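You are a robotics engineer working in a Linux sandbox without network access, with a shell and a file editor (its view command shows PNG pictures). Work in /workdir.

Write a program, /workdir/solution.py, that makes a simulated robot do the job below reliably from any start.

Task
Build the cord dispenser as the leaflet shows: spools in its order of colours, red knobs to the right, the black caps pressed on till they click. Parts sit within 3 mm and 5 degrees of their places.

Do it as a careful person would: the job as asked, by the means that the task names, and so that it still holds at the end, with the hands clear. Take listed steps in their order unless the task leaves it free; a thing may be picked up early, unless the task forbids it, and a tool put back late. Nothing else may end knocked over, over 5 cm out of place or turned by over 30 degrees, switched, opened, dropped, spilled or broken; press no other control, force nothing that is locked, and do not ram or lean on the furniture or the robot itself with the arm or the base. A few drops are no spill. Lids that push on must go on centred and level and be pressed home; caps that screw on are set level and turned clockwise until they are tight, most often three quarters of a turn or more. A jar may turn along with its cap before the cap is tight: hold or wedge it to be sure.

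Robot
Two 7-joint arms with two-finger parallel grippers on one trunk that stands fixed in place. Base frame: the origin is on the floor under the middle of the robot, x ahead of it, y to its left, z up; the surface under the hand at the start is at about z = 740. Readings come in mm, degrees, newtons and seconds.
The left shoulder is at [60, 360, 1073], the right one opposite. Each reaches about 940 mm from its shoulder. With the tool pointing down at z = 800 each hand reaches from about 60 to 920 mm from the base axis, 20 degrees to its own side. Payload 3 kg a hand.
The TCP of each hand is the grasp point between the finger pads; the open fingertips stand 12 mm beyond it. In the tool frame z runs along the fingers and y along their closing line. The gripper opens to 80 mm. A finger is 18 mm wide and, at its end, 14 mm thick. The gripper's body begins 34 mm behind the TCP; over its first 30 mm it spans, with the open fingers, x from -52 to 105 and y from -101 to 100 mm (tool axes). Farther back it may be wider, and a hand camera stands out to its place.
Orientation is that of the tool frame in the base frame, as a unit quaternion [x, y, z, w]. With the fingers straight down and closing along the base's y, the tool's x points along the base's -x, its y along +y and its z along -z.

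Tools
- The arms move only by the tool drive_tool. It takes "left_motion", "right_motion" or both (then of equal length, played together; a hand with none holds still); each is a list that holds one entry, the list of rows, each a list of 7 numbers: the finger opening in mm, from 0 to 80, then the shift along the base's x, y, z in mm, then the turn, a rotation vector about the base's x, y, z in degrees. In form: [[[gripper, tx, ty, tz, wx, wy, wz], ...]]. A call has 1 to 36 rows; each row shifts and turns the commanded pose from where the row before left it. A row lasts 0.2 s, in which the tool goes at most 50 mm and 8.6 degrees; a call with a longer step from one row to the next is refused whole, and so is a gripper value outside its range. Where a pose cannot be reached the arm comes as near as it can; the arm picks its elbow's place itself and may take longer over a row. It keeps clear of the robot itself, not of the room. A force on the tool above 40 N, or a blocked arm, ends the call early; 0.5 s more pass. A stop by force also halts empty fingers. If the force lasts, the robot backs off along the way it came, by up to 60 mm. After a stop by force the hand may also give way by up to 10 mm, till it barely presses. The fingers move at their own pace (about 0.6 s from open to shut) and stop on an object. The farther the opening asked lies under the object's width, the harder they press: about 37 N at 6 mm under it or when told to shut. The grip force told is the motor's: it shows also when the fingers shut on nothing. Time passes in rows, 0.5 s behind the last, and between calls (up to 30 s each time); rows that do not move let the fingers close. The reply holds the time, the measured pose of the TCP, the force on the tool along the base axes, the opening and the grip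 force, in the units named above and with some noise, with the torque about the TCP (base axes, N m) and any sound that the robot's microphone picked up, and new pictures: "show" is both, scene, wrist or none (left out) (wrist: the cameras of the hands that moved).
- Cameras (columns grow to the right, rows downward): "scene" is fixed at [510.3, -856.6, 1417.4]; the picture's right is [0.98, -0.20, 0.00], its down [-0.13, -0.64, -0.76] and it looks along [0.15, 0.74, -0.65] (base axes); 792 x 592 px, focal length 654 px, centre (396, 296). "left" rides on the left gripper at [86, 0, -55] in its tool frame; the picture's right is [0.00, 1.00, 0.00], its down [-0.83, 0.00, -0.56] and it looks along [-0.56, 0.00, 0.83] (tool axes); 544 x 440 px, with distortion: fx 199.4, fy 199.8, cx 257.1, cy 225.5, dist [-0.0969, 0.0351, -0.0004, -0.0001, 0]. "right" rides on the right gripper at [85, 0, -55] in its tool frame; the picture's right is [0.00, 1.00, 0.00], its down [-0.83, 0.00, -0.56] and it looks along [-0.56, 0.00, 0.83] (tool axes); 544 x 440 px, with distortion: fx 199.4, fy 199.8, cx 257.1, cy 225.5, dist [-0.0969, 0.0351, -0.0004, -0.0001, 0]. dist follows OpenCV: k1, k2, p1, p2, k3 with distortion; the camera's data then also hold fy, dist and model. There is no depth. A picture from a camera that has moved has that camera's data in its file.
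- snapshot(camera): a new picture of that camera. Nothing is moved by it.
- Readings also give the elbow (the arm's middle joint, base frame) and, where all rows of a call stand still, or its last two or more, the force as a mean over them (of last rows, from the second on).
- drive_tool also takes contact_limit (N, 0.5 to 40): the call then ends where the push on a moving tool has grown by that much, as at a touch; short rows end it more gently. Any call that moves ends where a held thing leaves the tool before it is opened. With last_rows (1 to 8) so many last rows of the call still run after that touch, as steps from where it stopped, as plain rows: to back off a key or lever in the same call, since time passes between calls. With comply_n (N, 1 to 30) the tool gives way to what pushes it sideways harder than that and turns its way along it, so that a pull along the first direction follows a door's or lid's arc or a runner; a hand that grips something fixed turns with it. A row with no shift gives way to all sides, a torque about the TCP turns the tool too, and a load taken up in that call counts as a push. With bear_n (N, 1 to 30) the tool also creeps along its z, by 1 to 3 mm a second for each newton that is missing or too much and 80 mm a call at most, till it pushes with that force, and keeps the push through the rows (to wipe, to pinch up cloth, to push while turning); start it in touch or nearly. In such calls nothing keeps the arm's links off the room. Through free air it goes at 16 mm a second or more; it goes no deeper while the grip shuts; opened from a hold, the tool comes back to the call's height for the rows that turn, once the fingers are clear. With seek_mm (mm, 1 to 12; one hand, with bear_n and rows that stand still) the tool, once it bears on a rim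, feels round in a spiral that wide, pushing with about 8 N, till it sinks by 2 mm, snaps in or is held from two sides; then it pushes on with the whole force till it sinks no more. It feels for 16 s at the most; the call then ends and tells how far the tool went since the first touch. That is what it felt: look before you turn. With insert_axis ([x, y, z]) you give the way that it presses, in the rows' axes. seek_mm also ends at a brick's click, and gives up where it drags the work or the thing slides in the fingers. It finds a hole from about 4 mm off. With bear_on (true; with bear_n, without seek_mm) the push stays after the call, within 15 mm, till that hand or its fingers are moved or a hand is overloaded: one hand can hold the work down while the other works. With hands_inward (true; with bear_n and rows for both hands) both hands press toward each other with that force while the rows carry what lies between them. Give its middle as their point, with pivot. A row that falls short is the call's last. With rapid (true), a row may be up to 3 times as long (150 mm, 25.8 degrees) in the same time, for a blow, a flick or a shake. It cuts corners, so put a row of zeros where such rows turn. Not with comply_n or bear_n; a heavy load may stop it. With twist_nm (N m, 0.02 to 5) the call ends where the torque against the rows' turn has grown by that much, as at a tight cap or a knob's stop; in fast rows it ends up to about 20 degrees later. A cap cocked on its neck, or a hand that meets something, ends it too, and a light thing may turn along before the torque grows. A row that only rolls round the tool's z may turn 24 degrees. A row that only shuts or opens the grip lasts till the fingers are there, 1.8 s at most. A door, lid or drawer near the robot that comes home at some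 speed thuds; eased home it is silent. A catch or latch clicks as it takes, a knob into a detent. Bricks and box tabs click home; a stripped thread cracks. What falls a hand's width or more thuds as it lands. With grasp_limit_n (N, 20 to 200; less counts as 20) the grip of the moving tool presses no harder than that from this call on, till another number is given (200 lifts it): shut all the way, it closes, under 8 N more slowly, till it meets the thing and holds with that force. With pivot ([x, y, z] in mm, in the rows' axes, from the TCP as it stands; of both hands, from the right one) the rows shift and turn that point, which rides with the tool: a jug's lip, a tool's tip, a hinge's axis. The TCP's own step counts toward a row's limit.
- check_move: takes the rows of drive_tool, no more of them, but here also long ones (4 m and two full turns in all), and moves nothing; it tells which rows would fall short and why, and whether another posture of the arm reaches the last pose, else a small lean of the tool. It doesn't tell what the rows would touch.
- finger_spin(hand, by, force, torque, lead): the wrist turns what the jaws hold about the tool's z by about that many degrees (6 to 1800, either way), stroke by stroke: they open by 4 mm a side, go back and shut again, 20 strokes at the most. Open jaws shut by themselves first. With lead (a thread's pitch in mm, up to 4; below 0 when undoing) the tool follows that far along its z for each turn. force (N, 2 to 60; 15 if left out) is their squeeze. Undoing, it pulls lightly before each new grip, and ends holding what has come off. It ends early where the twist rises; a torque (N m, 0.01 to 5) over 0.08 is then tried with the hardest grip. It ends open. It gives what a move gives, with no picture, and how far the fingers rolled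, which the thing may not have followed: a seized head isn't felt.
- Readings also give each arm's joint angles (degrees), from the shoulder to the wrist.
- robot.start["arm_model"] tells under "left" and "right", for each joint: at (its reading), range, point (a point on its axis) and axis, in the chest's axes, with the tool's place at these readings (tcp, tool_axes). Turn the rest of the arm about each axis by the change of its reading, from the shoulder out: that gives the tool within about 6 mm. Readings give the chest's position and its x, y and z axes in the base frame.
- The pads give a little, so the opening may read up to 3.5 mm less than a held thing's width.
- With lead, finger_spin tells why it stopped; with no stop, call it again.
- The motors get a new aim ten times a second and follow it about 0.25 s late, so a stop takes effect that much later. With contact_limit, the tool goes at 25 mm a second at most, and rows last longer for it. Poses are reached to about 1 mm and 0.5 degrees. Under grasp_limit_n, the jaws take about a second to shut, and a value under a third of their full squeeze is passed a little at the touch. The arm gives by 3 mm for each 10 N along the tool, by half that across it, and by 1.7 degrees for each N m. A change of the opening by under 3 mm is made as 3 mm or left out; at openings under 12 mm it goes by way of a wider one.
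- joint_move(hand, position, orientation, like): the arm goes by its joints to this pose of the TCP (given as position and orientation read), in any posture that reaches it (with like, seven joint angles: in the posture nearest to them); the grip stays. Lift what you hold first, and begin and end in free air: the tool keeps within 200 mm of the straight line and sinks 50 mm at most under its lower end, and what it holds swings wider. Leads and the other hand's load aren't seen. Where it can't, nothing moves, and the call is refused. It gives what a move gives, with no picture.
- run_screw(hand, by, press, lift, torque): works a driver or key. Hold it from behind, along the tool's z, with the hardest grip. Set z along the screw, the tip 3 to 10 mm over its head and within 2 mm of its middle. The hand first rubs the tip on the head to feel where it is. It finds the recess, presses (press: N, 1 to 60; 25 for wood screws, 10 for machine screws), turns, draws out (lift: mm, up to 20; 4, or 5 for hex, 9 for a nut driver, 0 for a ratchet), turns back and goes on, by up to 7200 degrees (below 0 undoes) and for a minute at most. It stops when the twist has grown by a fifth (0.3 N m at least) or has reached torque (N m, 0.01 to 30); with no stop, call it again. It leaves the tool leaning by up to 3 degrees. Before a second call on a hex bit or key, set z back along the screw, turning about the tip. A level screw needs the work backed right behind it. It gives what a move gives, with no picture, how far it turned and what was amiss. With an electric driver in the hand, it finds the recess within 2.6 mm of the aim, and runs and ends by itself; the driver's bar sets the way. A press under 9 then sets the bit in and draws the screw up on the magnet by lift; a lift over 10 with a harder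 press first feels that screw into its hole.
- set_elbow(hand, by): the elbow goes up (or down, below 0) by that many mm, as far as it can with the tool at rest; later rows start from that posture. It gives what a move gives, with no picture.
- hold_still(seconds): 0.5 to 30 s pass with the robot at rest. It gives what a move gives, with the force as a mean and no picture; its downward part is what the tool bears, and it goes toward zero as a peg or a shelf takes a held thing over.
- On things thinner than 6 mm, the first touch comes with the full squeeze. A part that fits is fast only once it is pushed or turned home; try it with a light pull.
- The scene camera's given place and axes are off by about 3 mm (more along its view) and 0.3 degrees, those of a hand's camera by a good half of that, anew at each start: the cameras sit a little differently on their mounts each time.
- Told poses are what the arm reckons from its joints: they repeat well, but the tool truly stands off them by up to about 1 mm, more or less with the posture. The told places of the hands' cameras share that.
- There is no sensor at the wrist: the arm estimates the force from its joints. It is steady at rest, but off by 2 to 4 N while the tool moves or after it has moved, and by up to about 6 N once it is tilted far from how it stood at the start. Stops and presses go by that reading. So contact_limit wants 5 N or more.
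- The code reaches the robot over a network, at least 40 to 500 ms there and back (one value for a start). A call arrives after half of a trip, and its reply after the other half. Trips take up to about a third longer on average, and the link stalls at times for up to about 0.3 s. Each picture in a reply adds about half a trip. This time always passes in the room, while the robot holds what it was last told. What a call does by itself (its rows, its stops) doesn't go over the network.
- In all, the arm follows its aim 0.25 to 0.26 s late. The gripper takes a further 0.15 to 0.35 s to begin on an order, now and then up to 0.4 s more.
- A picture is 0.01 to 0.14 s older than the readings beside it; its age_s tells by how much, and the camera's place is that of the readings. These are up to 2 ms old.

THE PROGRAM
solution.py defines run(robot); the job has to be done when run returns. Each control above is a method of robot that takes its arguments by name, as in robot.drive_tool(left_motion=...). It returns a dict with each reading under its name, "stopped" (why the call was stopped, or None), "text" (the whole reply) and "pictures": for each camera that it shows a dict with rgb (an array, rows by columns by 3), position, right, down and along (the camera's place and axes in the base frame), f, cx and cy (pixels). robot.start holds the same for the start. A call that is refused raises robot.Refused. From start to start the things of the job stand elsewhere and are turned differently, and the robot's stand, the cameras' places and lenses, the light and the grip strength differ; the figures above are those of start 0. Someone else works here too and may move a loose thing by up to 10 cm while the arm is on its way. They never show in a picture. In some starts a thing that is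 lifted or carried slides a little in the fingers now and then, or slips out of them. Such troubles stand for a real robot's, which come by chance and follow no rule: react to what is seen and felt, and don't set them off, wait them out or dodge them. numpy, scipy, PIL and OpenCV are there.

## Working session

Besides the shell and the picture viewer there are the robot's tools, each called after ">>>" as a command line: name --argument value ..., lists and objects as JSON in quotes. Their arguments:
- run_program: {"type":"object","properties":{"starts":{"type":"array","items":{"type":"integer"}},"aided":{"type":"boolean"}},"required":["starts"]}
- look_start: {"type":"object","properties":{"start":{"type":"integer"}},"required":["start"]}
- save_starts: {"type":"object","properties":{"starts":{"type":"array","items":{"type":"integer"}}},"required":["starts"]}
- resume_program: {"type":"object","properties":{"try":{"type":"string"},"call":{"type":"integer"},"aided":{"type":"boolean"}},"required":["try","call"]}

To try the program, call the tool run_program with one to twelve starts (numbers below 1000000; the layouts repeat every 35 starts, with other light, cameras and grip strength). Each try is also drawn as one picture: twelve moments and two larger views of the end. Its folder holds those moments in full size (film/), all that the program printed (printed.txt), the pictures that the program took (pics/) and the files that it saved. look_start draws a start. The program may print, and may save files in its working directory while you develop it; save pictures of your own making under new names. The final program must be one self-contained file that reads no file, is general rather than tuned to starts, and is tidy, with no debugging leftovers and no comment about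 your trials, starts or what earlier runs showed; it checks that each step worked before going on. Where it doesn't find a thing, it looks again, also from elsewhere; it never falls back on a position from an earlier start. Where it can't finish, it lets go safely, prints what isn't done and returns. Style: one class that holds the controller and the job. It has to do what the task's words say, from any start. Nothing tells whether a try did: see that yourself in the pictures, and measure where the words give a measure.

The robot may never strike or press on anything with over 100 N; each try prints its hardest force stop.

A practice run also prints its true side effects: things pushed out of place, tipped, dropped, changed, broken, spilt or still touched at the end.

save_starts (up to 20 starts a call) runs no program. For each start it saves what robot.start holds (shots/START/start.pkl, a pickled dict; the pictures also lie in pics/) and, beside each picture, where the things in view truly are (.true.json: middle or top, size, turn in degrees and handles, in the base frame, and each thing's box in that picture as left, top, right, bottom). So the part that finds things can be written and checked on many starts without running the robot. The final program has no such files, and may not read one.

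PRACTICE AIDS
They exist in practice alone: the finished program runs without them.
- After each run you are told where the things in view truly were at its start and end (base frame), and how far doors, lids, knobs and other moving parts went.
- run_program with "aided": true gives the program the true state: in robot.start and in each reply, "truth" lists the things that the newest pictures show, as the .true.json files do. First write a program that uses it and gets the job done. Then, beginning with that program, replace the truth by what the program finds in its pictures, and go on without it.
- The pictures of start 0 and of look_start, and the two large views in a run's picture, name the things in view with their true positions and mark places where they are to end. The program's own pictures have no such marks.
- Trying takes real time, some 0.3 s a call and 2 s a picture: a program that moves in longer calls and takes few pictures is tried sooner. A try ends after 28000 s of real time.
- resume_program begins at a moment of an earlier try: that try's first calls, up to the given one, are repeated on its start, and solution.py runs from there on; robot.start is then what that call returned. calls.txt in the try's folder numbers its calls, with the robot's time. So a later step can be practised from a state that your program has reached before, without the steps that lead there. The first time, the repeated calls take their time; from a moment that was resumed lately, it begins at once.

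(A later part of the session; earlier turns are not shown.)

```bash
cd /workdir; cat dev/core.py
```

```text
from itertools import product
import cv2
import numpy as np
from scipy.spatial.transform import Rotation

HANDS = ("left", "right")
X, Y, Z = np.eye(3)
DOWN = np.diag([-1.0, 1.0, -1.0])

# The hand camera as it is meant to sit in the tool frame.
CAMERA_PLACE = np.array([85.0, 0.0, -55.0])
CAMERA_AXES = Rotation.from_euler("YZ", [-34.2, 90], degrees=True).as_matrix()
PALM_TINT = np.array([1.03, 1.0, 0.94])


class Record:
    """A plain bundle of named values."""

    def __init__(self, **values):
        self.__dict__.update(values)


# ---------------------------------------------------------------- geometry

def unit(v):
    return v / np.maximum(np.linalg.norm(v, axis=-1, keepdims=True), 1e-9)


def wrap(angle, period=360.0):
    return (angle + period / 2) % period - period / 2


def turned(rotvec):
    return Rotation.from_rotvec(np.radians(rotvec)).as_matrix()


def axes_of(heading, pitch=0.0, roll=0.0):
    """Axes whose x points along heading and rises by pitch, rolled about the level heading."""
    (ch, cp, cr), (sh, sp, sr) = np.cos(np.radians([heading, pitch, roll])), np.sin(np.radians([heading, pitch, roll]))
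    return (np.array([[ch, -sh, 0], [sh, ch, 0], [0, 0, 1]]) @ np.array([[1, 0, 0], [0, cr, -sr], [0, sr, cr]])
            @ np.array([[cp, 0, -sp], [0, 1, 0], [sp, 0, cp]]))


def pose_from(place, axes, near=0.0):
    """The pose (x, y, z, heading, pitch, roll) of a frame, its heading within half a turn of near."""
    level = np.hypot(axes[0, 1], axes[1, 1])
    if level > 1e-6:
        angles = np.arctan2([-axes[0, 1], axes[2, 0], axes[2, 1]], [axes[1, 1], axes[2, 2], level])
    else:
        angles = np.arctan2([axes[1, 0], 0, axes[2, 1]], [axes[0, 0], 1, 0])
    heading, pitch, roll = np.degrees(angles)
    return np.array([*place, near + wrap(heading - near), pitch, roll])


def pose_at(place, heading=0.0, pitch=0.0, roll=0.0):
    return np.array([*place, heading, pitch, roll], float)


def point_on(pose, local):
    return pose[:3] + np.asarray(local, float) @ axes_of(*pose[3:]).T


def point_in(pose, point):
    return (np.asarray(point, float) - pose[:3]) @ axes_of(*pose[3:])


def compose(pose, local):
    return pose_from(point_on(pose, local[:3]), axes_of(*pose[3:]) @ axes_of(*local[3:]), pose[3] + local[3])


def relative(pose, other):
    return pose_from(point_in(pose, other[:3]), axes_of(*pose[3:]).T @ axes_of(*other[3:]), other[3] - pose[3])


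def inverse(pose):
    return relative(pose, np.zeros(6))


def shifted(pose, shift):
    return pose + np.r_[shift, 0, 0, 0]


def distance(a, b):
    return np.linalg.norm(a[:3] - b[:3])


def angle_between(a, b):
    return np.degrees(np.arccos(np.clip((np.sum(axes_of(*a[3:]) * axes_of(*b[3:])) - 1) / 2, -1, 1)))


def blend(start, end, count):
    """So many poses from start to end, over which the lean and the twist about the leaning axis change evenly."""
    def split(pose):
        axes = axes_of(*pose[3:])
        lean = unit(np.cross(Z, axes[:, 2])) * np.degrees(np.arccos(min(axes[2, 2], 1)))
        return np.r_[pose[:3], lean, pose_from(pose[:3], turned(-lean) @ axes, pose[3])[3]]

    return np.array([pose_from(step[:3], turned(step[3:6]) @ axes_of(step[6]), step[6])
                     for step in np.linspace(split(start), split(end), count)])


def boxes_at(pose, shape, margin=0.0):
    """A shape is a list of boxes (middle, half size); placed at a pose, each becomes a row of middle, axes and half size."""
    axes = axes_of(*pose[3:])
    return np.array([[pose[:3] + axes @ middle, *axes.T, np.add(half, margin)] for middle, half in shape])


def heights(boxes):
    """The lowest and the highest point of these placed boxes."""
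    half = (np.abs(boxes[:, 1:4, 2]) * boxes[:, 4]).sum(1)
    return (boxes[:, 0, 2] - half).min(), (boxes[:, 0, 2] + half).max()


def overlap(these, those):
    """Whether any of these placed boxes cuts into any of those."""
    a, b = np.broadcast_arrays(these[:, None], those[None])
    across = np.cross(a[..., 1:4, None, :], b[..., None, 1:4, :]).reshape(*a.shape[:2], 9, 3)
    ways = np.concatenate([a[..., 1:4, :], b[..., 1:4, :], across], -2).swapaxes(-1, -2)
    gap = np.abs((a - b)[..., :1, :] @ ways) - sum(box[..., 4:, :] @ np.abs(box[..., 1:4, :] @ ways) for box in (a, b))
    return (gap.max(-1) < 1e-6).any()


# ----------------------------------------------------------------- cameras
# A hand's frame has x the way its camera faces, y along the closing line and z from the fingers to the wrist.

def white_balance(picture):
    """Gains that take out a hand camera's colour cast, judged by the grey palm at the foot of its picture."""
    rgb = np.asarray(picture["rgb"])
    rows, columns = rgb.shape[:2]
    palm = np.median(rgb[-rows // 11:-5, columns // 4:-columns // 4].reshape(-1, 3), 0) + 1
    return np.clip(PALM_TINT * palm[1] / palm, 0.75, 1.33)


def make_view(picture, tcp, opening, mount, gains=1.0):
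    told = Rotation.from_matrix(np.array([picture["right"], picture["down"], picture["along"]], float).T).as_matrix()
    rgb = (np.asarray(picture["rgb"]) * gains / 255).astype(np.float32)
    view = Record(
        rgb=rgb, light=cv2.GaussianBlur(rgb ** 2.2, (0, 0), 0.6),
        tcp=np.array(tcp, float), tool=told @ CAMERA_AXES.T, opening=opening, blocks=[], tints={},
        focal=np.array([picture["f"], picture.get("fy", picture["f"])]),
        centre=np.array([picture["cx"], picture["cy"]]), lens=np.array(picture.get("dist", np.zeros(5)), float))
    view.hand = pose_from(view.tcp, view.tool @ DOWN)
    return mounted(view, mount)


def mounted(view, mount):
    view.eye = view.tcp + view.tool @ (CAMERA_PLACE + mount[:3])
    view.axes = view.tool @ CAMERA_AXES @ turned(mount[3:])
    return view


def project(view, points):
    q = (points - view.eye) @ view.axes
    depth = np.maximum(q[..., 2], 1.0)
    x, y = q[..., 0] / depth, q[..., 1] / depth
    r = np.minimum(x * x + y * y, 9.0)
    k1, k2, p1, p2, k3 = view.lens
    gain = 1 + r * (k1 + r * (k2 + r * k3))
    return np.stack([x * gain + 2 * p1 * x * y + p2 * (r + 2 * x * x),
                     y * gain + p1 * (r + 2 * y * y) + 2 * p2 * x * y], -1) * view.focal + view.centre


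def ray_through(view, uv):
    (fx, fy), (cx, cy) = view.focal, view.centre
    flat = cv2.undistortPointsIter(np.reshape(uv, (-1, 1, 2)).astype(float), np.array([[fx, 0, cx], [0, fy, cy], [0, 0, 1]]),
                                   view.lens, None, None, (cv2.TERM_CRITERIA_COUNT, 25, 0))[:, 0]
    return np.c_[flat, np.ones(len(flat))] @ view.axes.T


def ground(view, uv, level):
    """Where the rays through these pixels meet the given height."""
    rays = ray_through(view, uv)
    return view.eye + rays * ((level - view.eye[2]) / np.minimum(rays[:, 2:], -0.02))


def behind(eye, points, pose, half):
    """Whether a box stands between the eye and each point."""
    start = point_in(pose, eye)
    way = point_in(pose, points) - start
    way = np.where(np.abs(way) < 1e-6, 1e-6, way)
    a, b = (-np.asarray(half) - start) / way, (np.asarray(half) - start) / way
    enter, leave = np.minimum(a, b).max(-1), np.maximum(a, b).min(-1)
    return (enter < leave) & (enter > 0) & (enter < 1)


def hand_screens(opening):
    """The boxes of the palm and the fingers that hide things from the hand's camera."""
    boxes = [((0, 0, 74), (28, 102, 41))]
    for side in (-1, 1):
        boxes += [((0, side * (opening / 2 + 8.6), -2), (11, 7.4, 11)), ((0, side * (opening / 2 + 16), 22), (13, 12, 14))]
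    return boxes


def in_sight(view, points):
    uv = project(view, points)
    seen = ((uv > 4) & (uv < np.array(view.rgb.shape[1::-1]) - 5)).all(-1)
    eye, local = point_in(view.hand, view.eye), point_in(view.hand, points)
    for middle, half in hand_screens(view.opening):
        seen &= ~behind(eye, local, pose_at(middle, 0), half)
    for pose, half in view.blocks:
        seen &= ~behind(view.eye, points, pose, half)
    return seen


def sample(image, uv):
    flat = uv.reshape(len(uv), -1, 2).astype(np.float32)
    values = cv2.remap(image, flat[..., 0], flat[..., 1], cv2.INTER_LINEAR, borderMode=cv2.BORDER_REPLICATE)
    return values.reshape(uv.shape[:-1] + image.shape[2:])


# ------------------------------------------------------------ edge fitting
# An outline is an array of rows: point, tangent, outward way, sign of the outward change (0: any), whether it shows.

def edge(a, b, out, count, sign=1, shows=True, inset=0.04):
    a, b = np.array(a, float), np.array(b, float)
    rows = np.empty((count, 11))
    rows[:, :3] = a + (b - a) * np.linspace(inset, 1 - inset, count)[:, None]
    rows[:, 3:] = [*(b - a) / np.linalg.norm(b - a), *out, sign, shows]
    return rows


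def arc(centre, u, v, radius, angles, out=None, sign=1, shows=True):
    c, s = np.cos(angles)[:, None], np.sin(angles)[:, None]
    rows = np.empty((len(angles), 11))
    rows[:, :3], rows[:, 3:6] = centre + radius * (c * u + s * v), c * v - s * u
    rows[:, 6:9] = c * u + s * v if out is None else out
    rows[:, 9], rows[:, 10] = sign, shows
    return rows


def placed(pose, parts):
    rows, axes = np.vstack(parts), axes_of(*pose[3:])
    rows[:, :9] = (rows[:, :9].reshape(-1, 3) @ axes.T).reshape(-1, 9)
    rows[:, :3] += pose[:3]
    return rows


def find_edges(view, image, outline, width, floor):
    """For each point of an outline the nearest clear edge across it: its place, normal and contrast."""
    points = outline[:, :3]
    uv = project(view, points)
    along = unit(project(view, points + 0.5 * outline[:, 3:6]) - uv)
    normal = np.stack([-along[:, 1], along[:, 0]], 1)
    normal *= np.where(((project(view, points + 0.5 * outline[:, 6:9]) - uv) * normal).sum(1) < 0, -1, 1)[:, None]
    steps = np.arange(-width - 2, width + 2.01, 0.5)
    grid = (uv[:, None, None] + steps[None, :, None, None] * normal[:, None, None]
            + np.array([-1.2, 0, 1.2])[None, None, :, None] * along[:, None, None])
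    profile = sample(image, grid).mean(2).reshape(len(uv), len(steps), -1)
    change = profile[:, 2:] - profile[:, :-2]
    sign = outline[:, 9:10]
    slope = np.where(sign == 0, np.sqrt((change ** 2).mean(2)), change.mean(2) * sign)
    contrast = slope / (np.abs(profile[:, 1:-1]).mean(2) + floor)
    steps = steps[1:-1]
    peak = np.zeros(slope.shape, bool)
    peak[:, 1:-1] = (slope[:, 1:-1] >= slope[:, :-2]) & (slope[:, 1:-1] > slope[:, 2:])
    merit = np.where(peak & (np.abs(steps) <= width), contrast * np.exp(-0.8 * (steps / width) ** 2), 0)
    row, best = np.arange(len(uv)), np.clip(merit.argmax(1), 1, len(steps) - 2)
    a, b, c = (slope[row, best + k] for k in (-1, 0, 1))
    offset = steps[best] + np.clip(0.25 * (a - c) / np.minimum(a - 2 * b + c, -1e-9), -0.5, 0.5)
    return uv + offset[:, None] * normal, normal, np.where(merit[row, best] > 0, contrast[row, best], 0)


def fit(views, model, guess, spread, channel=None, widths=(8, 6, 4, 3, 2), swell=0.01):
    """Adjusts the numbers in guess, each within about its spread, until model(numbers, view) lies on the edges seen.

    The edges are sought in the light, or in a channel that runs from about 0 to 1. They may all lie some swell pixels
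    outside or inside the outline. Returns the numbers and, for the worst view, the share of the outline that found an edge.
    """
    guess, spread = np.r_[guess, 0.0], np.r_[spread, swell]
    numbers, free = guess.copy(), np.flatnonzero(spread > 0)
    images = [channel(view) if channel else view.light for view in views]
    floor, weak = (0.7, 0.05) if channel else (0.015, 0.04)

    def misses(values):
        return [((project(view, model(values[:-1], view)[keep, :3]) - uv) * normal).sum(1) + values[-1]
                for view, (keep, uv, normal, _) in zip(views, found)]

    for width in widths:
        found = []
        for view, image in zip(views, images):
            outline = model(numbers[:-1], view)
            keep = (outline[:, 10] > 1) | (outline[:, 10] > 0) & in_sight(view, outline[:, :3])
            if keep.sum() < 6:
                return guess[:-1], 0.0
            found.append((keep, *find_edges(view, image, outline[keep], width, floor)))
        trust = np.concatenate([np.clip(f[3] / weak - 0.5, 0, 2) / 2 for f in found])
        miss = np.concatenate(misses(numbers))
        slopes = np.stack([(np.concatenate(misses(numbers + 0.02 * step)) - miss) / 0.02
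                           for step in np.eye(len(numbers))[free]], 1)
        for _ in range(4):
            weight = trust / (1 + (miss / max(0.3, width / 5)) ** 2) / 0.3 ** 2
            step = np.linalg.solve(slopes.T @ (slopes * weight[:, None]) + np.diag(spread[free] ** -2.0),
                                   slopes.T @ (weight * miss) + (numbers - guess)[free] / spread[free] ** 2)
            numbers[free] -= step
            miss = miss - slopes @ step
    return numbers[:-1], min(np.mean((np.abs(m) < 1.0) & (f[3] > weak)) for m, f in zip(misses(numbers), found))


# ---------------------------------------------------------------- outlines

PLINTH_HALF = np.array([91.8, 63.75])
PLINTH_HEIGHT = 28.0
SLOT_X = 73.5
CHEEK_HALF = np.array([50.0, 4.5, 30.5])
CHEEK_FACE_GRID = np.array([(x, CHEEK_HALF[1], z) for x in range(-44, 45, 8) for z in range(-24, 25, 8)])
ROW_Y = 28.0
ROD_TIP = 179.0


def pad_outline(view):
    parts = []
    for side in (1, -1):
        inner, outer = side * (view.opening / 2 + 1), side * (view.opening / 2 + 9.4)
        parts += [edge((-8.75, inner, -9.57), (-8.75, outer, -9.57), -Z, 6, 1, 2, 0.2),
                  edge((-8.75, outer, -9.57), (-8.75, outer, 4.44), side * Y, 8, 1, 2, 0.15),
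                  edge((-8.75, outer, 4.44), (10.93, outer, 4.44), side * Y, 8, 1, 2, 0.15),
                  edge((10.93, inner, 4.44), (10.93, outer, 4.44), X, 6, 1, 2, 0.2)]
    return placed(view.hand, parts)


def plinth_outline(pose, view, open_slots=()):
    """The plinth's frame lies in the middle of its top, x to the right and y to the back."""
    (a, b), low, eye = PLINTH_HALF, -25.8, point_in(pose, view.eye)
    parts = []
    for s in (1, -1):
        parts += [edge((-a, s * b, 0), (a, s * b, 0), s * Y, 30, 1, eye[1] * s < b - 3),
                  edge((-a, s * b, low), (a, s * b, low), s * Y - Z, 30, 1, eye[1] * s > b + 15),
                  edge((s * a, -b, 0), (s * a, b, 0), s * X, 24, 1, eye[0] * s < a - 3),
                  edge((s * a, -b, low), (s * a, b, low), s * X - Z, 24, 1, eye[0] * s > a + 15)]
        for t in (1, -1):
            parts.append(edge((s * a, t * b, low + 2), (s * a, t * b, -2), s * X + t * Y, 5, 1,
                              (eye[0] * s > a) != (eye[1] * t > b)))
    for s in open_slots:
        inner, outer, half = s * 68.23, s * 80.5, 51.55
        parts += [edge((outer, -half, 0), (outer, half, 0), s * X, 16),
                  edge((inner, -half, 0), (inner, half, 0), -s * X, 16, 1, eye[0] * s > 38),
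                  *(edge((inner, t * half, 0), (outer, t * half, 0), t * Y, 3) for t in (1, -1))]
    return placed(pose, parts)


def cheek_outline(pose, view, sunk=13.0):
    """A cheek's frame lies in its middle, x along it and y through it; what lies more than sunk below that may be hidden."""
    eye, parts = point_in(pose, view.eye), []
    for k, count in enumerate((20, 5, 12)):
        along, u, v = np.roll(np.eye(3), -k, 0)
        for one, two in product((u, -u), (v, -v)):
            corner, half = (one + two) * CHEEK_HALF, along * CHEEK_HALF
            facing = max((eye - corner) @ one, (eye - corner) @ two) > 20
            parts.append(edge(corner - half, corner + half, one + two, count, 0, facing, 0.8 / count))
    for side in (1, -1):
        parts.append(arc((side * ROW_Y, np.copysign(CHEEK_HALF[1], eye[1]), 0.5), X, Z, 4.0, np.arange(12) * np.pi / 6, None, 0,
                         abs(unit(eye)[1]) > 0.4))
    outline = placed(pose, parts)
    outline[:, 10] *= outline[:, 2] > pose[2] - sunk
    return outline


def cylinder_outline(pose, view, half, radius, flange=0.0, sign=-1, count=10):
    """The outline of a cylinder along the x of pose; between flanges that stand so far above it only its near side shows."""
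    eye = point_in(pose, view.eye)
    u = unit(eye * [0, 1, 1] + 1e-6 * Z)
    v = np.cross(X, u)
    rim = np.arccos(min(radius / (np.hypot(*eye[1:]) + 1e-6), 0.9))
    parts = []
    for s in (-1, 1):
        side, facing = np.cos(rim) * u + s * np.sin(rim) * v, eye[0] * s > half
        angles = np.linspace(-0.8, 0.8, 13) * rim + np.pi * (facing and not flange)
        parts += [edge(radius * side - half * X, radius * side + half * X, side, count, sign, inset=1.5 / count),
                  arc(s * half * X, u, v, radius + flange * facing, angles, s * X, sign)]
    return placed(pose, parts)


def spool_outline(pose, view):
    return cylinder_outline(pose, view, 15.6, 13.9, 0.8)


def button_outline(pose, view, sign=-1):
    """The outline of a cap or of a rod's knob."""
    return cylinder_outline(pose, view, 8.4, 9.9, 0, sign)


def shaft_outline(pose, view, sign=-1):
    """A rod's frame lies in the middle of its knob, x toward its tip."""
    shaft = cylinder_outline(compose(pose, pose_at((100, 0, 0), 0)), view, 82, 3.3, 0, sign, 14)
    tip = cylinder_outline(compose(pose, pose_at((ROD_TIP - 3.7, 0, 0), 0)), view, 3, 3.1, 0, sign)
    return np.vstack([shaft[:14], shaft[27:41], tip[-13:]])
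```

```bash
cd /workdir; cat dev/see.py
```

```text
from contextlib import suppress
from itertools import combinations, islice, permutations, product
from core import *

# ------------------------------------------------------------ finding things

TABLE = 740.0
BOARD_TOP = TABLE + 8
SPOOL_CRADLE_LEVEL = TABLE + 25.3
ROD_CRADLE_LEVEL = TABLE + 26.6
CAP_CRADLE_LEVEL = TABLE + 21.1
PLINTH_TOP = TABLE + PLINTH_HEIGHT
SPOOL_BOARD_HALF = np.array([82.0, 122.0])
ROD_BOARD_HALF = np.array([105.0, 122.0])
LEAFLET_X = 980.0
WORKPLACE = np.array([[440.0, -760.0], [1000.0, 400.0]])


def darkness(view):
    return -np.log(view.light.mean(2) + 0.01)


def warmth(view):
    return 3 * np.log((view.light[..., 0] + 0.01) / (view.light[..., 2] + 0.01))


def slope_map(views, channel, top, foot, grain):
    """The workplace from above: how the channel changes along x and along y, no edge counting for more than a clear one.

    A thing that stands out in the channel shows its far edges at the height of its top and its near ones at its foot.
    """
    xs, ys = (np.arange(low, high, grain) for low, high in WORKPLACE.T)
    total, count = np.zeros((len(xs), len(ys), 2), np.float32), np.zeros((len(xs), len(ys), 1), np.float32)
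    for view in views:
        image = channel(view).astype(np.float32)
        for level, side in ((top, 1), (foot, -1)):
            points = np.stack([*np.meshgrid(xs, ys, indexing="ij"), np.full((len(xs), len(ys)), level)], -1)
            slopes = np.stack(np.gradient(cv2.GaussianBlur(sample(image, project(view, points)), (0, 0), 1.0)), -1)
            back = unit(view.eye - points)
            weight = cv2.erode(in_sight(view, points).astype(np.uint8), np.ones((5, 5), np.uint8))[..., None] * back[..., 2:] ** 4
            fits = side * (slopes * back[..., :2]).sum(-1, keepdims=True) > 0
            total += weight * fits * slopes / (np.linalg.norm(slopes, axis=-1, keepdims=True) + 0.08)
            count += weight / 2
    return total / (count + 0.02)


def find_rectangles(views, half, channel, levels, headings, count=1, grain=2.0):
    """The level rectangles of this size that stand out most in the channel, as poses of their tops; levels are those of top and foot."""
    slopes = slope_map(views, channel, *levels, grain)
    reach = int(np.hypot(*half) / grain) + 3
    grid = np.stack(np.meshgrid(*[np.arange(-reach, reach + 1) * grain] * 2, indexing="ij"), -1)
    scores = []
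    for heading in headings:
        inside = np.clip((half - np.abs(grid @ axes_of(heading)[:2, :2])).min(-1) / (2 * grain) + 0.5, 0, 1)
        scores.append(sum(cv2.filter2D(slopes[..., k], -1, np.gradient(inside, axis=k).astype(np.float32),
                                       borderType=cv2.BORDER_CONSTANT) for k in (0, 1)))
    scores, found = np.array(scores) * grain / (4 * half.sum()), []
    for _ in range(count):
        turn, i, j = np.unravel_index(scores.argmax(), scores.shape)
        found.append((pose_at((*WORKPLACE[0] + grain * np.array([i, j]), levels[0]), headings[turn]), scores.max()))
        scores[:, max(i - 8, 0):i + 9, max(j - 8, 0):j + 9] = -1
    return found


def find_table_edge(views, grain=2.0):
    """The table's near edge, as a pose on it whose x points into the table."""
    slopes = slope_map(views, lambda view: warmth(view) - darkness(view) / 2, TABLE, TABLE, grain)[..., 0]
    ys, xs = np.arange(-500.0, 250.0, 5), np.arange(WORKPLACE[0, 0], 700, grain)
    lines = [(x, heading) for x in xs for heading in np.arange(-8, 8.1, 0.5)]
    cells = np.array([np.c_[ys, x - ys * np.tan(np.radians(heading))] for x, heading in lines])
    scores = sample(slopes, (cells - WORKPLACE[0, ::-1]) / grain).mean(1)
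    x, heading = lines[scores.argmax()]
    return pose_at((x, 0, TABLE), heading)


# ---------------------------------------------------------- coloured things

# Hue, how far it may be off, and the least saturation.
TINTS = {"red": (0, 13, 0.48), "orange": (24, 8, 0.66), "yellow": (49, 9, 0.56),
         "green": (118, 30, 0.38), "blue": (224, 18, 0.45), "purple": (275, 20, 0.36)}


def ramp(values, width):
    return np.clip(values / width + 0.5, 0, 1)


def tinted(view, colour):
    """For each pixel how surely it has this colour, from 0 to 1."""
    if colour not in view.tints:
        hue, saturation, value = cv2.split(cv2.cvtColor(cv2.GaussianBlur(view.rgb, (0, 0), 0.7), cv2.COLOR_RGB2HSV))
        if colour == "black":
            value = value / cv2.blur(cv2.dilate(cv2.medianBlur(value, 5), np.ones((31, 31), np.uint8)), (41, 41))
            view.tints[colour] = ramp(0.36 + 0.26 * ramp(0.33 - saturation, 0.15) - value, 0.3)
        else:
            middle, play, least = TINTS[colour]
            view.tints[colour] = (ramp(play - np.abs(wrap(hue - middle)), play) * ramp(saturation - least, 0.3)
                                  * ramp(value - 0.06, 0.04))
    return view.tints[colour]


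def patches(view, colour):
    """The middle and the hull of each solid patch of this colour."""
    mask = cv2.morphologyEx((tinted(view, colour) > 0.45).astype(np.uint8), cv2.MORPH_OPEN, np.ones((2, 2), np.uint8))
    found = []
    for rim in cv2.findContours(mask, cv2.RETR_EXTERNAL, cv2.CHAIN_APPROX_NONE)[0]:
        hull, (left, top, width, height) = cv2.convexHull(rim)[:, 0], cv2.boundingRect(rim)
        inside = cv2.fillConvexPoly(np.zeros((height, width), np.uint8), hull - [left, top], 1) > 0
        solid = mask[top:top + height, left:left + width][inside].mean() > (0.7 if colour == "black" else 0.45)
        if solid and cv2.contourArea(hull) > 3:
            found.append((np.array(cv2.minAreaRect(hull)[0]) - 0.5, hull.astype(np.float32)))
    return found


def find_blobs(view, colour, level):
    """The place and the width of each patch of this colour, taken to lie at the given height."""
    blobs = []
    for middle, hull in patches(view, colour):
        place = ground(view, middle, level)[0]
        area = cv2.contourArea(ground(view, hull, level)[:, :2].astype(np.float32))
        if in_sight(view, place):
            blobs.append((place, np.sqrt(area * unit(view.eye - place)[2])))
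    return blobs


def chroma(view, colour):
    """How strongly each pixel leans to this colour's hue; unlike tinted, it changes evenly across an edge."""
    red, green, blue = cv2.split(cv2.GaussianBlur(view.rgb, (0, 0), 0.6))
    hue = np.radians(TINTS[colour][0])
    lean = (red - (green + blue) / 2) * np.cos(hue) + 0.866 * (green - blue) * np.sin(hue)
    return (1.5 * lean / (np.maximum(np.maximum(red, green), blue) + 0.1)).astype(np.float32)


def redness(view):
    red, green, blue = cv2.split(cv2.GaussianBlur(view.rgb, (0, 0), 0.6))
    return 1.2 * (red - 2 * green + blue) / (red + 0.25)


def rod_tint(view):
    """High on a red knob and on a steel shaft, which is cooler than the wood and the table round it."""
    return 2 * np.maximum(redness(view) - 0.15, 0) - np.minimum(warmth(view), 2.5) / 3


def shaft_heading(views, knob):
    """The way in which a shaft leads off from this place, and how clearly it does."""
    headings, scores = np.arange(-180.0, 180.0, 1.0), 0
    along = np.stack([np.cos(np.radians(headings)), np.sin(np.radians(headings)), np.full(len(headings), -0.015)], 1)[:, None]
    line = knob + along * np.arange(16.0, 172.0, 4)[:, None]
    for view in views:
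        image, aside = cv2.GaussianBlur(rod_tint(view), (0, 0), 1.0), 8 * unit(np.cross(along, view.eye - line))
        middle, one, other = (sample(image, project(view, line + k * aside)) for k in (0, 1, -1))
        stands_out = np.clip((middle - np.maximum(one, other)) / 0.1, 0, 1)
        scores = scores + (stands_out * in_sight(view, line)).mean(1) / len(views)
    return headings[scores.argmax()], scores.max()


def hollowness(view, cap, end):
    """How much darker than its rim the middle of this end of a cap is: near 0 at the closed end."""
    turn = np.arange(24) * np.pi / 12
    discs = np.array([[(8.5 * end, r * np.cos(a), r * np.sin(a)) for a in turn] for r in (1.5, 3.0, 4.5, 6.0)])
    value = sample(view.rgb.max(2), project(view, point_on(cap, discs)))
    return 1 - np.percentile(value[:3], 15) / np.percentile(value[2:], 70)


def read_leaflet(view):
    """The colours of the back row and of the front row, from left to right, in the leaflet's picture from above; and its y."""
    spots = {}
    for colour in TINTS:
        rays = np.array([ray_through(view, middle)[0] for middle, _ in patches(view, colour)]).reshape(-1, 3)
        upright = view.eye + rays * (LEAFLET_X - view.eye[0]) / np.maximum(rays[:, :1], 0.05)
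        spots[colour] = (upright[:, 1:] * [-1, 1])[upright[:, 2] > TABLE - 20]
    if not all(map(len, spots.values())):
        return None
    grid = np.array([(column, row, 1) for row in (1, 0) for column in range(3)], float)
    orders, best = np.array(list(permutations(range(6)))), (0.12, None)
    for seed in spots["purple"]:
        near = [group[np.argsort(np.linalg.norm(group - seed, axis=1))[:count]]
                for group, count in zip(spots.values(), (3, 2, 2, 1, 1, 1))]
        for six in product(*near):
            points = np.array(six)[orders]
            frames = np.linalg.pinv(grid) @ points
            across, up = frames[:, 0], frames[:, 1]
            square = (across[:, 0] > 4 * np.abs(across[:, 1])) & (up[:, 1] > 2 * np.abs(up[:, 0]))
            miss = np.where(square, np.abs(grid @ frames - points).max((1, 2)) / (np.abs(across[:, 0]) + 1e-6), 9)
            if miss.min() < best[0]:
                best = miss.min(), (np.array(list(spots))[orders[miss.argmin()]].reshape(2, 3).tolist(), -np.mean(six, 0)[0])
    return best[1]


# ------------------------------------------------------------ measuring parts
# Each measure takes the views, the part and a guess of its pose, and gives its pose and how well that fits.

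def best_of(fits):
    return max(fits, key=lambda result: result[1])


def blob_near(view, part, place):
    """The place of the patch of the part's colour and size that lies nearest to this place, at its height."""
    places = [spot for spot, width in find_blobs(view, part.colour, place[2]) if 0.6 < width / part.kind.blob < 1.35]
    return min(places, key=lambda spot: distance(spot, place), default=None)


def blob_centre(views, part, place):
    """Where the views' rays to the part's patch meet."""
    spots = [blob_near(view, part, place) for view in views]
    if any(spot is None or distance(spot, place) > 35 for spot in spots):
        return None
    across = [np.eye(3) - np.outer(way, way) for way in (unit(spot - view.eye) for spot, view in zip(spots, views))]
    return np.linalg.solve(sum(across) + 0.002 * np.eye(3), sum(a @ spot for a, spot in zip(across, spots)) + 0.002 * place)


def measure_cylinder(views, part, guess, outline):
    centre = blob_centre(views, part, guess[:3])
    if centre is None:
        return guess, 0.0
    pitches, spread = ((0, 35, -35), [6, 6, 6, 25, 8, 0]) if len(views) > 1 else ((0,), [6, 6, 0, 25, 0, 0])
    turns = [guess[3:5], (0, 90), *product((0, 45, 90, 135), pitches)]
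    return best_of(fit(views, outline, pose_at(centre, *turn), spread, lambda view: tinted(view, part.colour), swell=0.7)
                   for turn in turns)


def at_rest(pose):
    """A cylinder that is found nearly lying or nearly standing is just that."""
    way = axes_of(*pose[3:])[:, 0]
    heading, pitch = np.degrees([np.arctan2(way[1], way[0]), np.arcsin(np.clip(way[2], -1, 1))])
    return pose_at(pose[:3], heading, 0 if abs(pitch) < 7 else np.copysign(90, pitch) if abs(pitch) > 80 else pitch)


def measure_spool(views, part, guess):
    pose, score = measure_cylinder(views, part, guess, spool_outline)
    pose = at_rest(pose)
    cradled = abs(pose[2] - SPOOL_CRADLE_LEVEL) < 4 and not pose[4]
    if cradled:
        pose[2] = SPOOL_CRADLE_LEVEL
    spread = [3, 3, 0 if cradled or len(views) == 1 else 3, 5, 0, 0]
    return fit(views, spool_outline, pose, spread, lambda view: chroma(view, part.colour), (4, 3, 2), 0.7)[0], score


def coverage(view, colour, pose, half, radius):
    """How much of the side of a cylinder here has this colour; None if too little of it is in sight."""
    eye = point_in(pose, view.eye)
    angles = np.arctan2(eye[2], eye[1]) + np.linspace(-1, 1, 9)
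    points = point_on(pose, [(x, radius * np.cos(a), radius * np.sin(a)) for x in np.linspace(-half, half, 9) for a in angles])
    points = points[in_sight(view, points)]
    return sample(tinted(view, colour), project(view, points)).mean() if len(points) > 45 else None


def measure_cap(views, part, guess):
    def refined(start, spread):
        return fit(views, lambda pose, view: button_outline(pose, view, 1), start, spread, None, (4, 3, 2), 0.5)

    rough = measure_cylinder(views, part, guess, lambda pose, view: cylinder_outline(pose, view, 7.4, 9.6))
    start = at_rest(rough[0])
    fine = refined(start, [2, 2, 2, 6, 3, 0])
    if abs(start[2] - CAP_CRADLE_LEVEL) < 5 and abs(start[4]) < 20:
        pose, score = refined(pose_at((*start[:2], CAP_CRADLE_LEVEL), start[3]), [2, 2, 0, 6, 0, 0])
        fine = best_of([fine, (pose, score + 0.12)])
    pose, score = fine if fine[1] > 0.6 else rough
    core = point_on(pose, 5 * np.vstack([np.eye(3), -np.eye(3)]))
    black = min(sample(tinted(view, "black"), project(view, core)).mean() for view in views)
    return at_rest(pose), score * min(black / 0.7, 1) * (rough[1] > 0)


def measure_knob(views, guess):
    return fit(views, button_outline, guess, [5, 5, 5 * (len(views) > 1), 0, 0, 0], redness, swell=0.5)


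def on_line(rod, knob):
    """Whether a rod with its knob here has its tip in its holes."""
    if rod.goal is None:
        return False
    x, y, z = point_in(rod.goal, knob)
    return -166 < x < 8 and abs(y) < 4 - x / 25 and -4 + x / 16 < z < 4


def measure_rod(views, part, guess):
    centre = blob_centre(views, part, guess[:3])
    if centre is None:
        return guess, 0.0
    knob, score = measure_knob(views, pose_at(centre, guess[3]))
    if on_line(part, knob[:3]):
        return measure_knob(views, pose_at(knob[:3], part.goal[3]))
    heading, clearness = shaft_heading(views, centre)
    knob, score = measure_knob(views, pose_at(centre, heading))
    pose, _ = best_of(fit(views, shaft_outline, knob + [0, 0, 0, 0, pitch, 0], [0, 0, 0, 3, 3, 0], rod_tint, swell=0.3)
                      for pitch in (0, -4, 4))
    if len(views) == 1 or abs(pose[2] - ROD_CRADLE_LEVEL) < 2 and abs(pose[4]) < 2:
        pose[[2, 4]] = ROD_CRADLE_LEVEL, 0
    return pose, score * (clearness > 0.35)


def find_holes(view, count=12):
    """The pixels of the small spots that are most clearly darker than light wood all round them."""
    red, _, blue = cv2.split(cv2.GaussianBlur(view.rgb, (0, 0), 0.9))
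    rings = [cv2.circle(np.zeros((19, 19), np.uint8), (9, 9), radius, 1) for radius in (5, 8)]
    around = np.max([cv2.erode(red, ring) for ring in rings], 0)
    depth = (1 - red / (around + 0.01)) * (around > 0.4 * np.median(red)) * (cv2.blur(red - 1.2 * blue, (15, 15)) > 0)
    depth = cv2.GaussianBlur(np.maximum(depth, 0), (0, 0), 1.5)
    rows, columns = np.nonzero((depth == cv2.dilate(depth, np.ones((9, 9), np.uint8))) & (depth > 0.04))
    return np.c_[columns, rows][np.argsort(-depth[rows, columns])[:count]]


def cheeks_by_holes(view):
    """The poses at which a cheek would show its holes at two of the view's dark spots."""
    levels = np.arange(TABLE + 4, TABLE + 75)
    for pair, pitch in product(combinations(ray_through(view, find_holes(view)), 2), (0, -12, 12)):
        ends = [view.eye + ray * ((levels + side * ROW_Y * np.sin(np.radians(pitch)) - view.eye[2]) / min(ray[2], -0.02))[:, None]
                for ray, side in zip(pair, (-1, 1))]
        miss = np.abs(np.linalg.norm(ends[1] - ends[0], axis=1) - 2 * ROW_Y)
        one, two = (end[miss.argmin()] for end in ends)
        heading = np.degrees(np.arctan2(*(two - one)[1::-1]))
        for roll in range(-90, 90, 10) if miss.min() < 1.5 else ():
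            face = compose(pose_at((one + two) / 2, heading, pitch), pose_at((0, 0, 0), 0, 0, roll))
            pose = compose(face, pose_at(-np.copysign(CHEEK_HALF[1], point_in(face, view.eye)[1]) * Y))
            if abs(unit(point_in(pose, view.eye))[1]) > 0.2 and -6 < heights(boxes_at(pose, CHEEK.shape))[0] - TABLE < 50:
                yield pose


def cheek_support(views, pose, width):
    """The share of a cheek's outline that has a clear edge within so many pixels, times that of its face that has one hue."""
    shares = []
    for view in views:
        outline = cheek_outline(pose, view)
        outline = outline[(outline[:, 10] > 0) & in_sight(view, outline[:, :3])]
        face = point_on(pose, CHEEK_FACE_GRID * [1, np.sign(point_in(pose, view.eye)[1]), 1])
        face = face[in_sight(view, face) & (face[:, 2] > pose[2] - 13)]
        if len(outline) < 30 or len(face) < 10:
            continue
        hues = np.diff(np.log(sample(view.light, project(view, face)) + 0.01))
        plain = np.mean(np.abs(hues - np.median(hues, 0)).max(1) < 0.15)
        shares.append(plain * np.clip(find_edges(view, view.light, outline, width, 0.015)[2] / 0.08, 0, 1).mean())
    return sum(shares) / len(views)


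def fit_cheek(views, start, spread):
    def changed(numbers):
        return pose_from(start[:3] + numbers[:3], axes_of(*numbers[3:]) @ axes_of(*start[3:]), start[3])

    pose = changed(fit(views, lambda numbers, view: cheek_outline(changed(numbers), view), np.zeros(6), spread)[0])
    return pose, cheek_support(views, pose, 1.0)


def squared(pose):
    """A box that is found nearly square to the table is just that."""
    axes = axes_of(*pose[3:])
    nearest = np.abs(axes[2]).argmax()
    lean = np.degrees(np.cross(axes[:, nearest] * np.sign(axes[2, nearest]), Z))
    return pose_from(pose[:3], turned(lean) @ axes, pose[3]) if np.linalg.norm(lean) < 3 else pose


def seek_cheeks(views, known, poses, width, count):
    """Measures cheeks, other than the known ones, at the likeliest of these poses, taken to be right within so many pixels."""
    def new(pose):
        return all(distance(pose, taken) > 15 for taken in known)

    poses = sorted(filter(new, poses), key=lambda pose: -cheek_support(views, pose, width))[:count]
    return [(squared(pose), score - 0.05) for pose, score in (fit_cheek(views, pose, [6] * 6) for pose in poses) if new(pose)]


def measure_cheek(views, guess, known):
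    """Seeks a cheek at the guess, else lying anyhow where its holes show, else upright near the guess."""
    pose, score = best_of(fit_cheek(views, compose(guess, pose_at((0, aside, 0), turn)), [5, 5, 0, 3, 0, 0])
                          for aside in (0, -5, 5) for turn in (0, -3, 3))
    fits = [(pose, score), *seek_cheeks(views, [], [pose], 2.5, 1)]
    if best_of(fits)[1] < 0.7:
        fits += seek_cheeks(views, known, [pose for view in views for pose in cheeks_by_holes(view)], 2.5, 10)
    if best_of(fits)[1] < 0.7:
        foot = pose_at((*guess[:2], TABLE), guess[3])
        grid = product((-20, 0, 20), range(-64, 65, 8), (31, 39, 64), range(-36, 37, 6))
        fits += seek_cheeks(views, known, [compose(foot, pose_at(place, turn)) for *place, turn in grid], 5, 15)
    return best_of(fits)


def tip_shows(view, rod):
    """How clearly a shaft shows just short of this rod's tip, and no longer just beyond it."""
    line = point_on(rod, np.outer(ROD_TIP + np.r_[-28:-3:3, 8:21:1.5], X))
    aside = 6.5 * unit(np.cross(axes_of(*rod[3:])[:, 0], view.eye - line))
    middle, *sides = (np.log(sample(view.light, project(view, line + k * aside)) + 0.01) for k in (0, 1, -1))
    stands_out = np.clip(np.linalg.norm(middle - sides, axis=2).min(0) / 0.4, 0, 1)
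    return (stands_out[:9].mean() - stands_out[9:].mean()) * in_sight(view, line).all()


def measure_slide(view, part, gripped):
    """How a held cheek or rod now sits in the fingers, in which it may have sunk and tipped since it was gripped."""
    down = -axes_of(*view.hand[3:])[2] * [1, 0, 1]

    def held(sunk, tipped, ahead=0.0, aside=0.0, askew=0.0):
        return compose(pose_at(sunk * down + ahead * np.cross(Y, down) + aside * Y, askew, tipped), gripped)

    def model(numbers, view):
        pose = compose(view.hand, held(*numbers))
        if part.kind is CHEEK:
            return cheek_outline(pose, view, np.inf)
        return np.vstack([button_outline(pose, view, 0), shaft_outline(pose, view, 0)])

    def channel(view):
        return np.dstack([rod_tint(view), darkness(view) / 2])

    def likeliest(fits):
        return max(fits, key=lambda found: found[1] - 0.004 * np.abs(found[0][:2]).sum())

    if part.kind is CHEEK:
        (sunk, tipped, *_), score = likeliest(
            fit([view], model, [*start, 0, 0, 0], [3, 2, 0.5, 0.7, 0.5], None, (6, 4, 3, 2), 0.3)
            for start in product((0, 5, 10, 15, 20), (0, -6, 6)))
        return held(sunk * (abs(sunk) > 3.5), tipped * (abs(tipped) > 5)), score
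    fits = [fit([view], model, [0, tipped, 0, 0, 0], [0.5, 2, 0.5, 0.7, 0.5], channel, (6, 4, 3, 2), 0.3)
            for tipped in (0, -2, 2, 4, 7, 10, 13, 16)]
    (sunk, tipped, _, aside, askew), score = likeliest(
        (numbers, (score + tip_shows(view, compose(view.hand, held(*numbers)))) / 2) for numbers, score in fits)
    slid = abs(sunk + ROD_TIP * np.radians(tipped)) > 3
    return held(sunk * slid, tipped * slid, 0, aside, askew), score


# --------------------------------------------------------------------- parts

def grasp(place, heading, pitch, width, penalty=0.0, give=0.0):
    """A hand's pose in a part's frame, with the part's width between the pads and what the grasp is worth to avoid.

    A part that is gripped askew may turn in the shutting fingers and so become narrower by give.
    """
    return Record(pose=pose_at(place, heading, pitch), width=width, penalty=penalty, give=give)


def slanted(rise, heading, pitch, *rest):
    return grasp(axes_of(heading, pitch) @ (rise * Z), heading, pitch, *rest)


def over_cheek(along, pitch):
    """A grasp across the width of a cheek that lies flat, the fingertips just clear of the table."""
    rise = 12.3 * np.cos(np.radians(pitch)) + 9.3 * np.sin(np.radians(abs(pitch))) - 3.8
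    return Record(pose=relative(pose_at((0, 0, 0), 0, 0, 90), pose_at((along, 0, rise), 0, pitch)), width=61, penalty=5 * (not along), give=0)


ROLLS = [axes_of(0, 0, roll) for roll in (*range(-8, 9, 2), *range(10, 351, 5))]

# turns leave a part looking the same; rests are the height, pitch and roll at which it stays put on the table.
SPOOL = Record(
    shape=[((0, 0, 0), (22, 14.5, 9)), ((0, 0, 0), (22, 9, 14.5))], blob=29, measure=measure_spool,
    rests=[(14.5, 0, 0), (22.3, 90, 0)],
    turns=np.array([flip @ roll for flip in (axes_of(0), axes_of(180)) for roll in ROLLS]),
    grasps=[slanted(7.5, 0, 0, 28, 0), slanted(4, 90, 0, 44, 12), *(slanted(9, 0, pitch, 28, 5) for pitch in (-20, 20)),
            *(slanted(7, 0, pitch, 28, 15) for pitch in (-90, -60, -45, -30, 30, 45, 60))],
    spare_grasps=[slanted(11, 90, 0, 44, 20), slanted(18, 0, -90, 28, 20),
                  *(grasp((x, 0, 9), 0, pitch, 28, 20) for x in (-13, 13) for pitch in (0, -25, 25)),
                  *(grasp((x, 0, 9), 0, 0, 29, 45) for x in (-22, 22))])
CAP = Record(
    shape=[((0, 0, 0), (9, 10, 10))], blob=19, measure=measure_cap, rests=[(10, 0, 0), (13.2, 30, 0), (13.2, -30, 0)],
    turns=np.array(ROLLS),
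    grasps=[grasp((-1, 0, 8.3), 0, 0, 20), grasp((-1, 0, 8.3), 180, 0, 20, 15),
            *(slanted(10, heading, pitch, 20, 10) for heading in (0, 180) for pitch in (-45, 45))],
    spare_grasps=[*(slanted(8.3, heading, 0, 18, 15) for heading in (-90, 90)),
                  *(slanted(9, heading, pitch, 20, 15) for heading in (0, 180) for pitch in (-90, -20, 20)),
                  *(slanted(9, heading, pitch, 26, 45, 8) for heading in range(0, 360, 15) if heading % 90 for pitch in (0, -20))])
ROD = Record(
    shape=[((0, 0, 0), (9, 10, 10)), ((94, 0, 0), (85, 3.5, 3.5))], blob=19, measure=measure_rod, rests=[(10, -2.1, 0)],
    turns=np.array(ROLLS),
    grasps=[grasp((-7, 0, 3), 180, -50, 20), grasp((-7, 0, 3.5), 180, -42, 20, 25), grasp((0, 0, 5), 180, -10, 20, 40)],
    spare_grasps=[grasp((-5, 0, 7.5), 180, -50, 20), grasp((0, 0, 8), 0, 0, 20, 10),
                  *(grasp((x, 0, 7), heading, 0, 7, 10) for x in (45, 75, 105, 130) for heading in (0, 180))])
CHEEK = Record(
    shape=[((0, 0, 0), CHEEK_HALF)], rests=[(30.5, 0, 0), (50, 90, 0), (4.5, 0, 90)],
    turns=np.array([axes_of(heading, pitch) for heading in (0, 180) for pitch in (0, 180)]),
    grasps=[grasp((0, 0, 11), 0, 8, 9), grasp((0, 0, 15), 0, 20, 9, 5), grasp((0, 0, 29), 0, 0, 9, 40)],
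    spare_grasps=[grasp((28, 0, 14), 0, -45, 9, 30), grasp((-28, 0, 14), 0, 45, 9, 30),
                  *(grasp((x, 0, 22), 0, pitch, 9, 20) for x in (-30, 30) for pitch in (-20, 0, 20)),
                  *(over_cheek(x, pitch) for x, pitch in ((0, 0), (0, -20), (0, 20), (32, 0), (-32, 0), (-32, 20), (32, -36), (32, -48)))])
```

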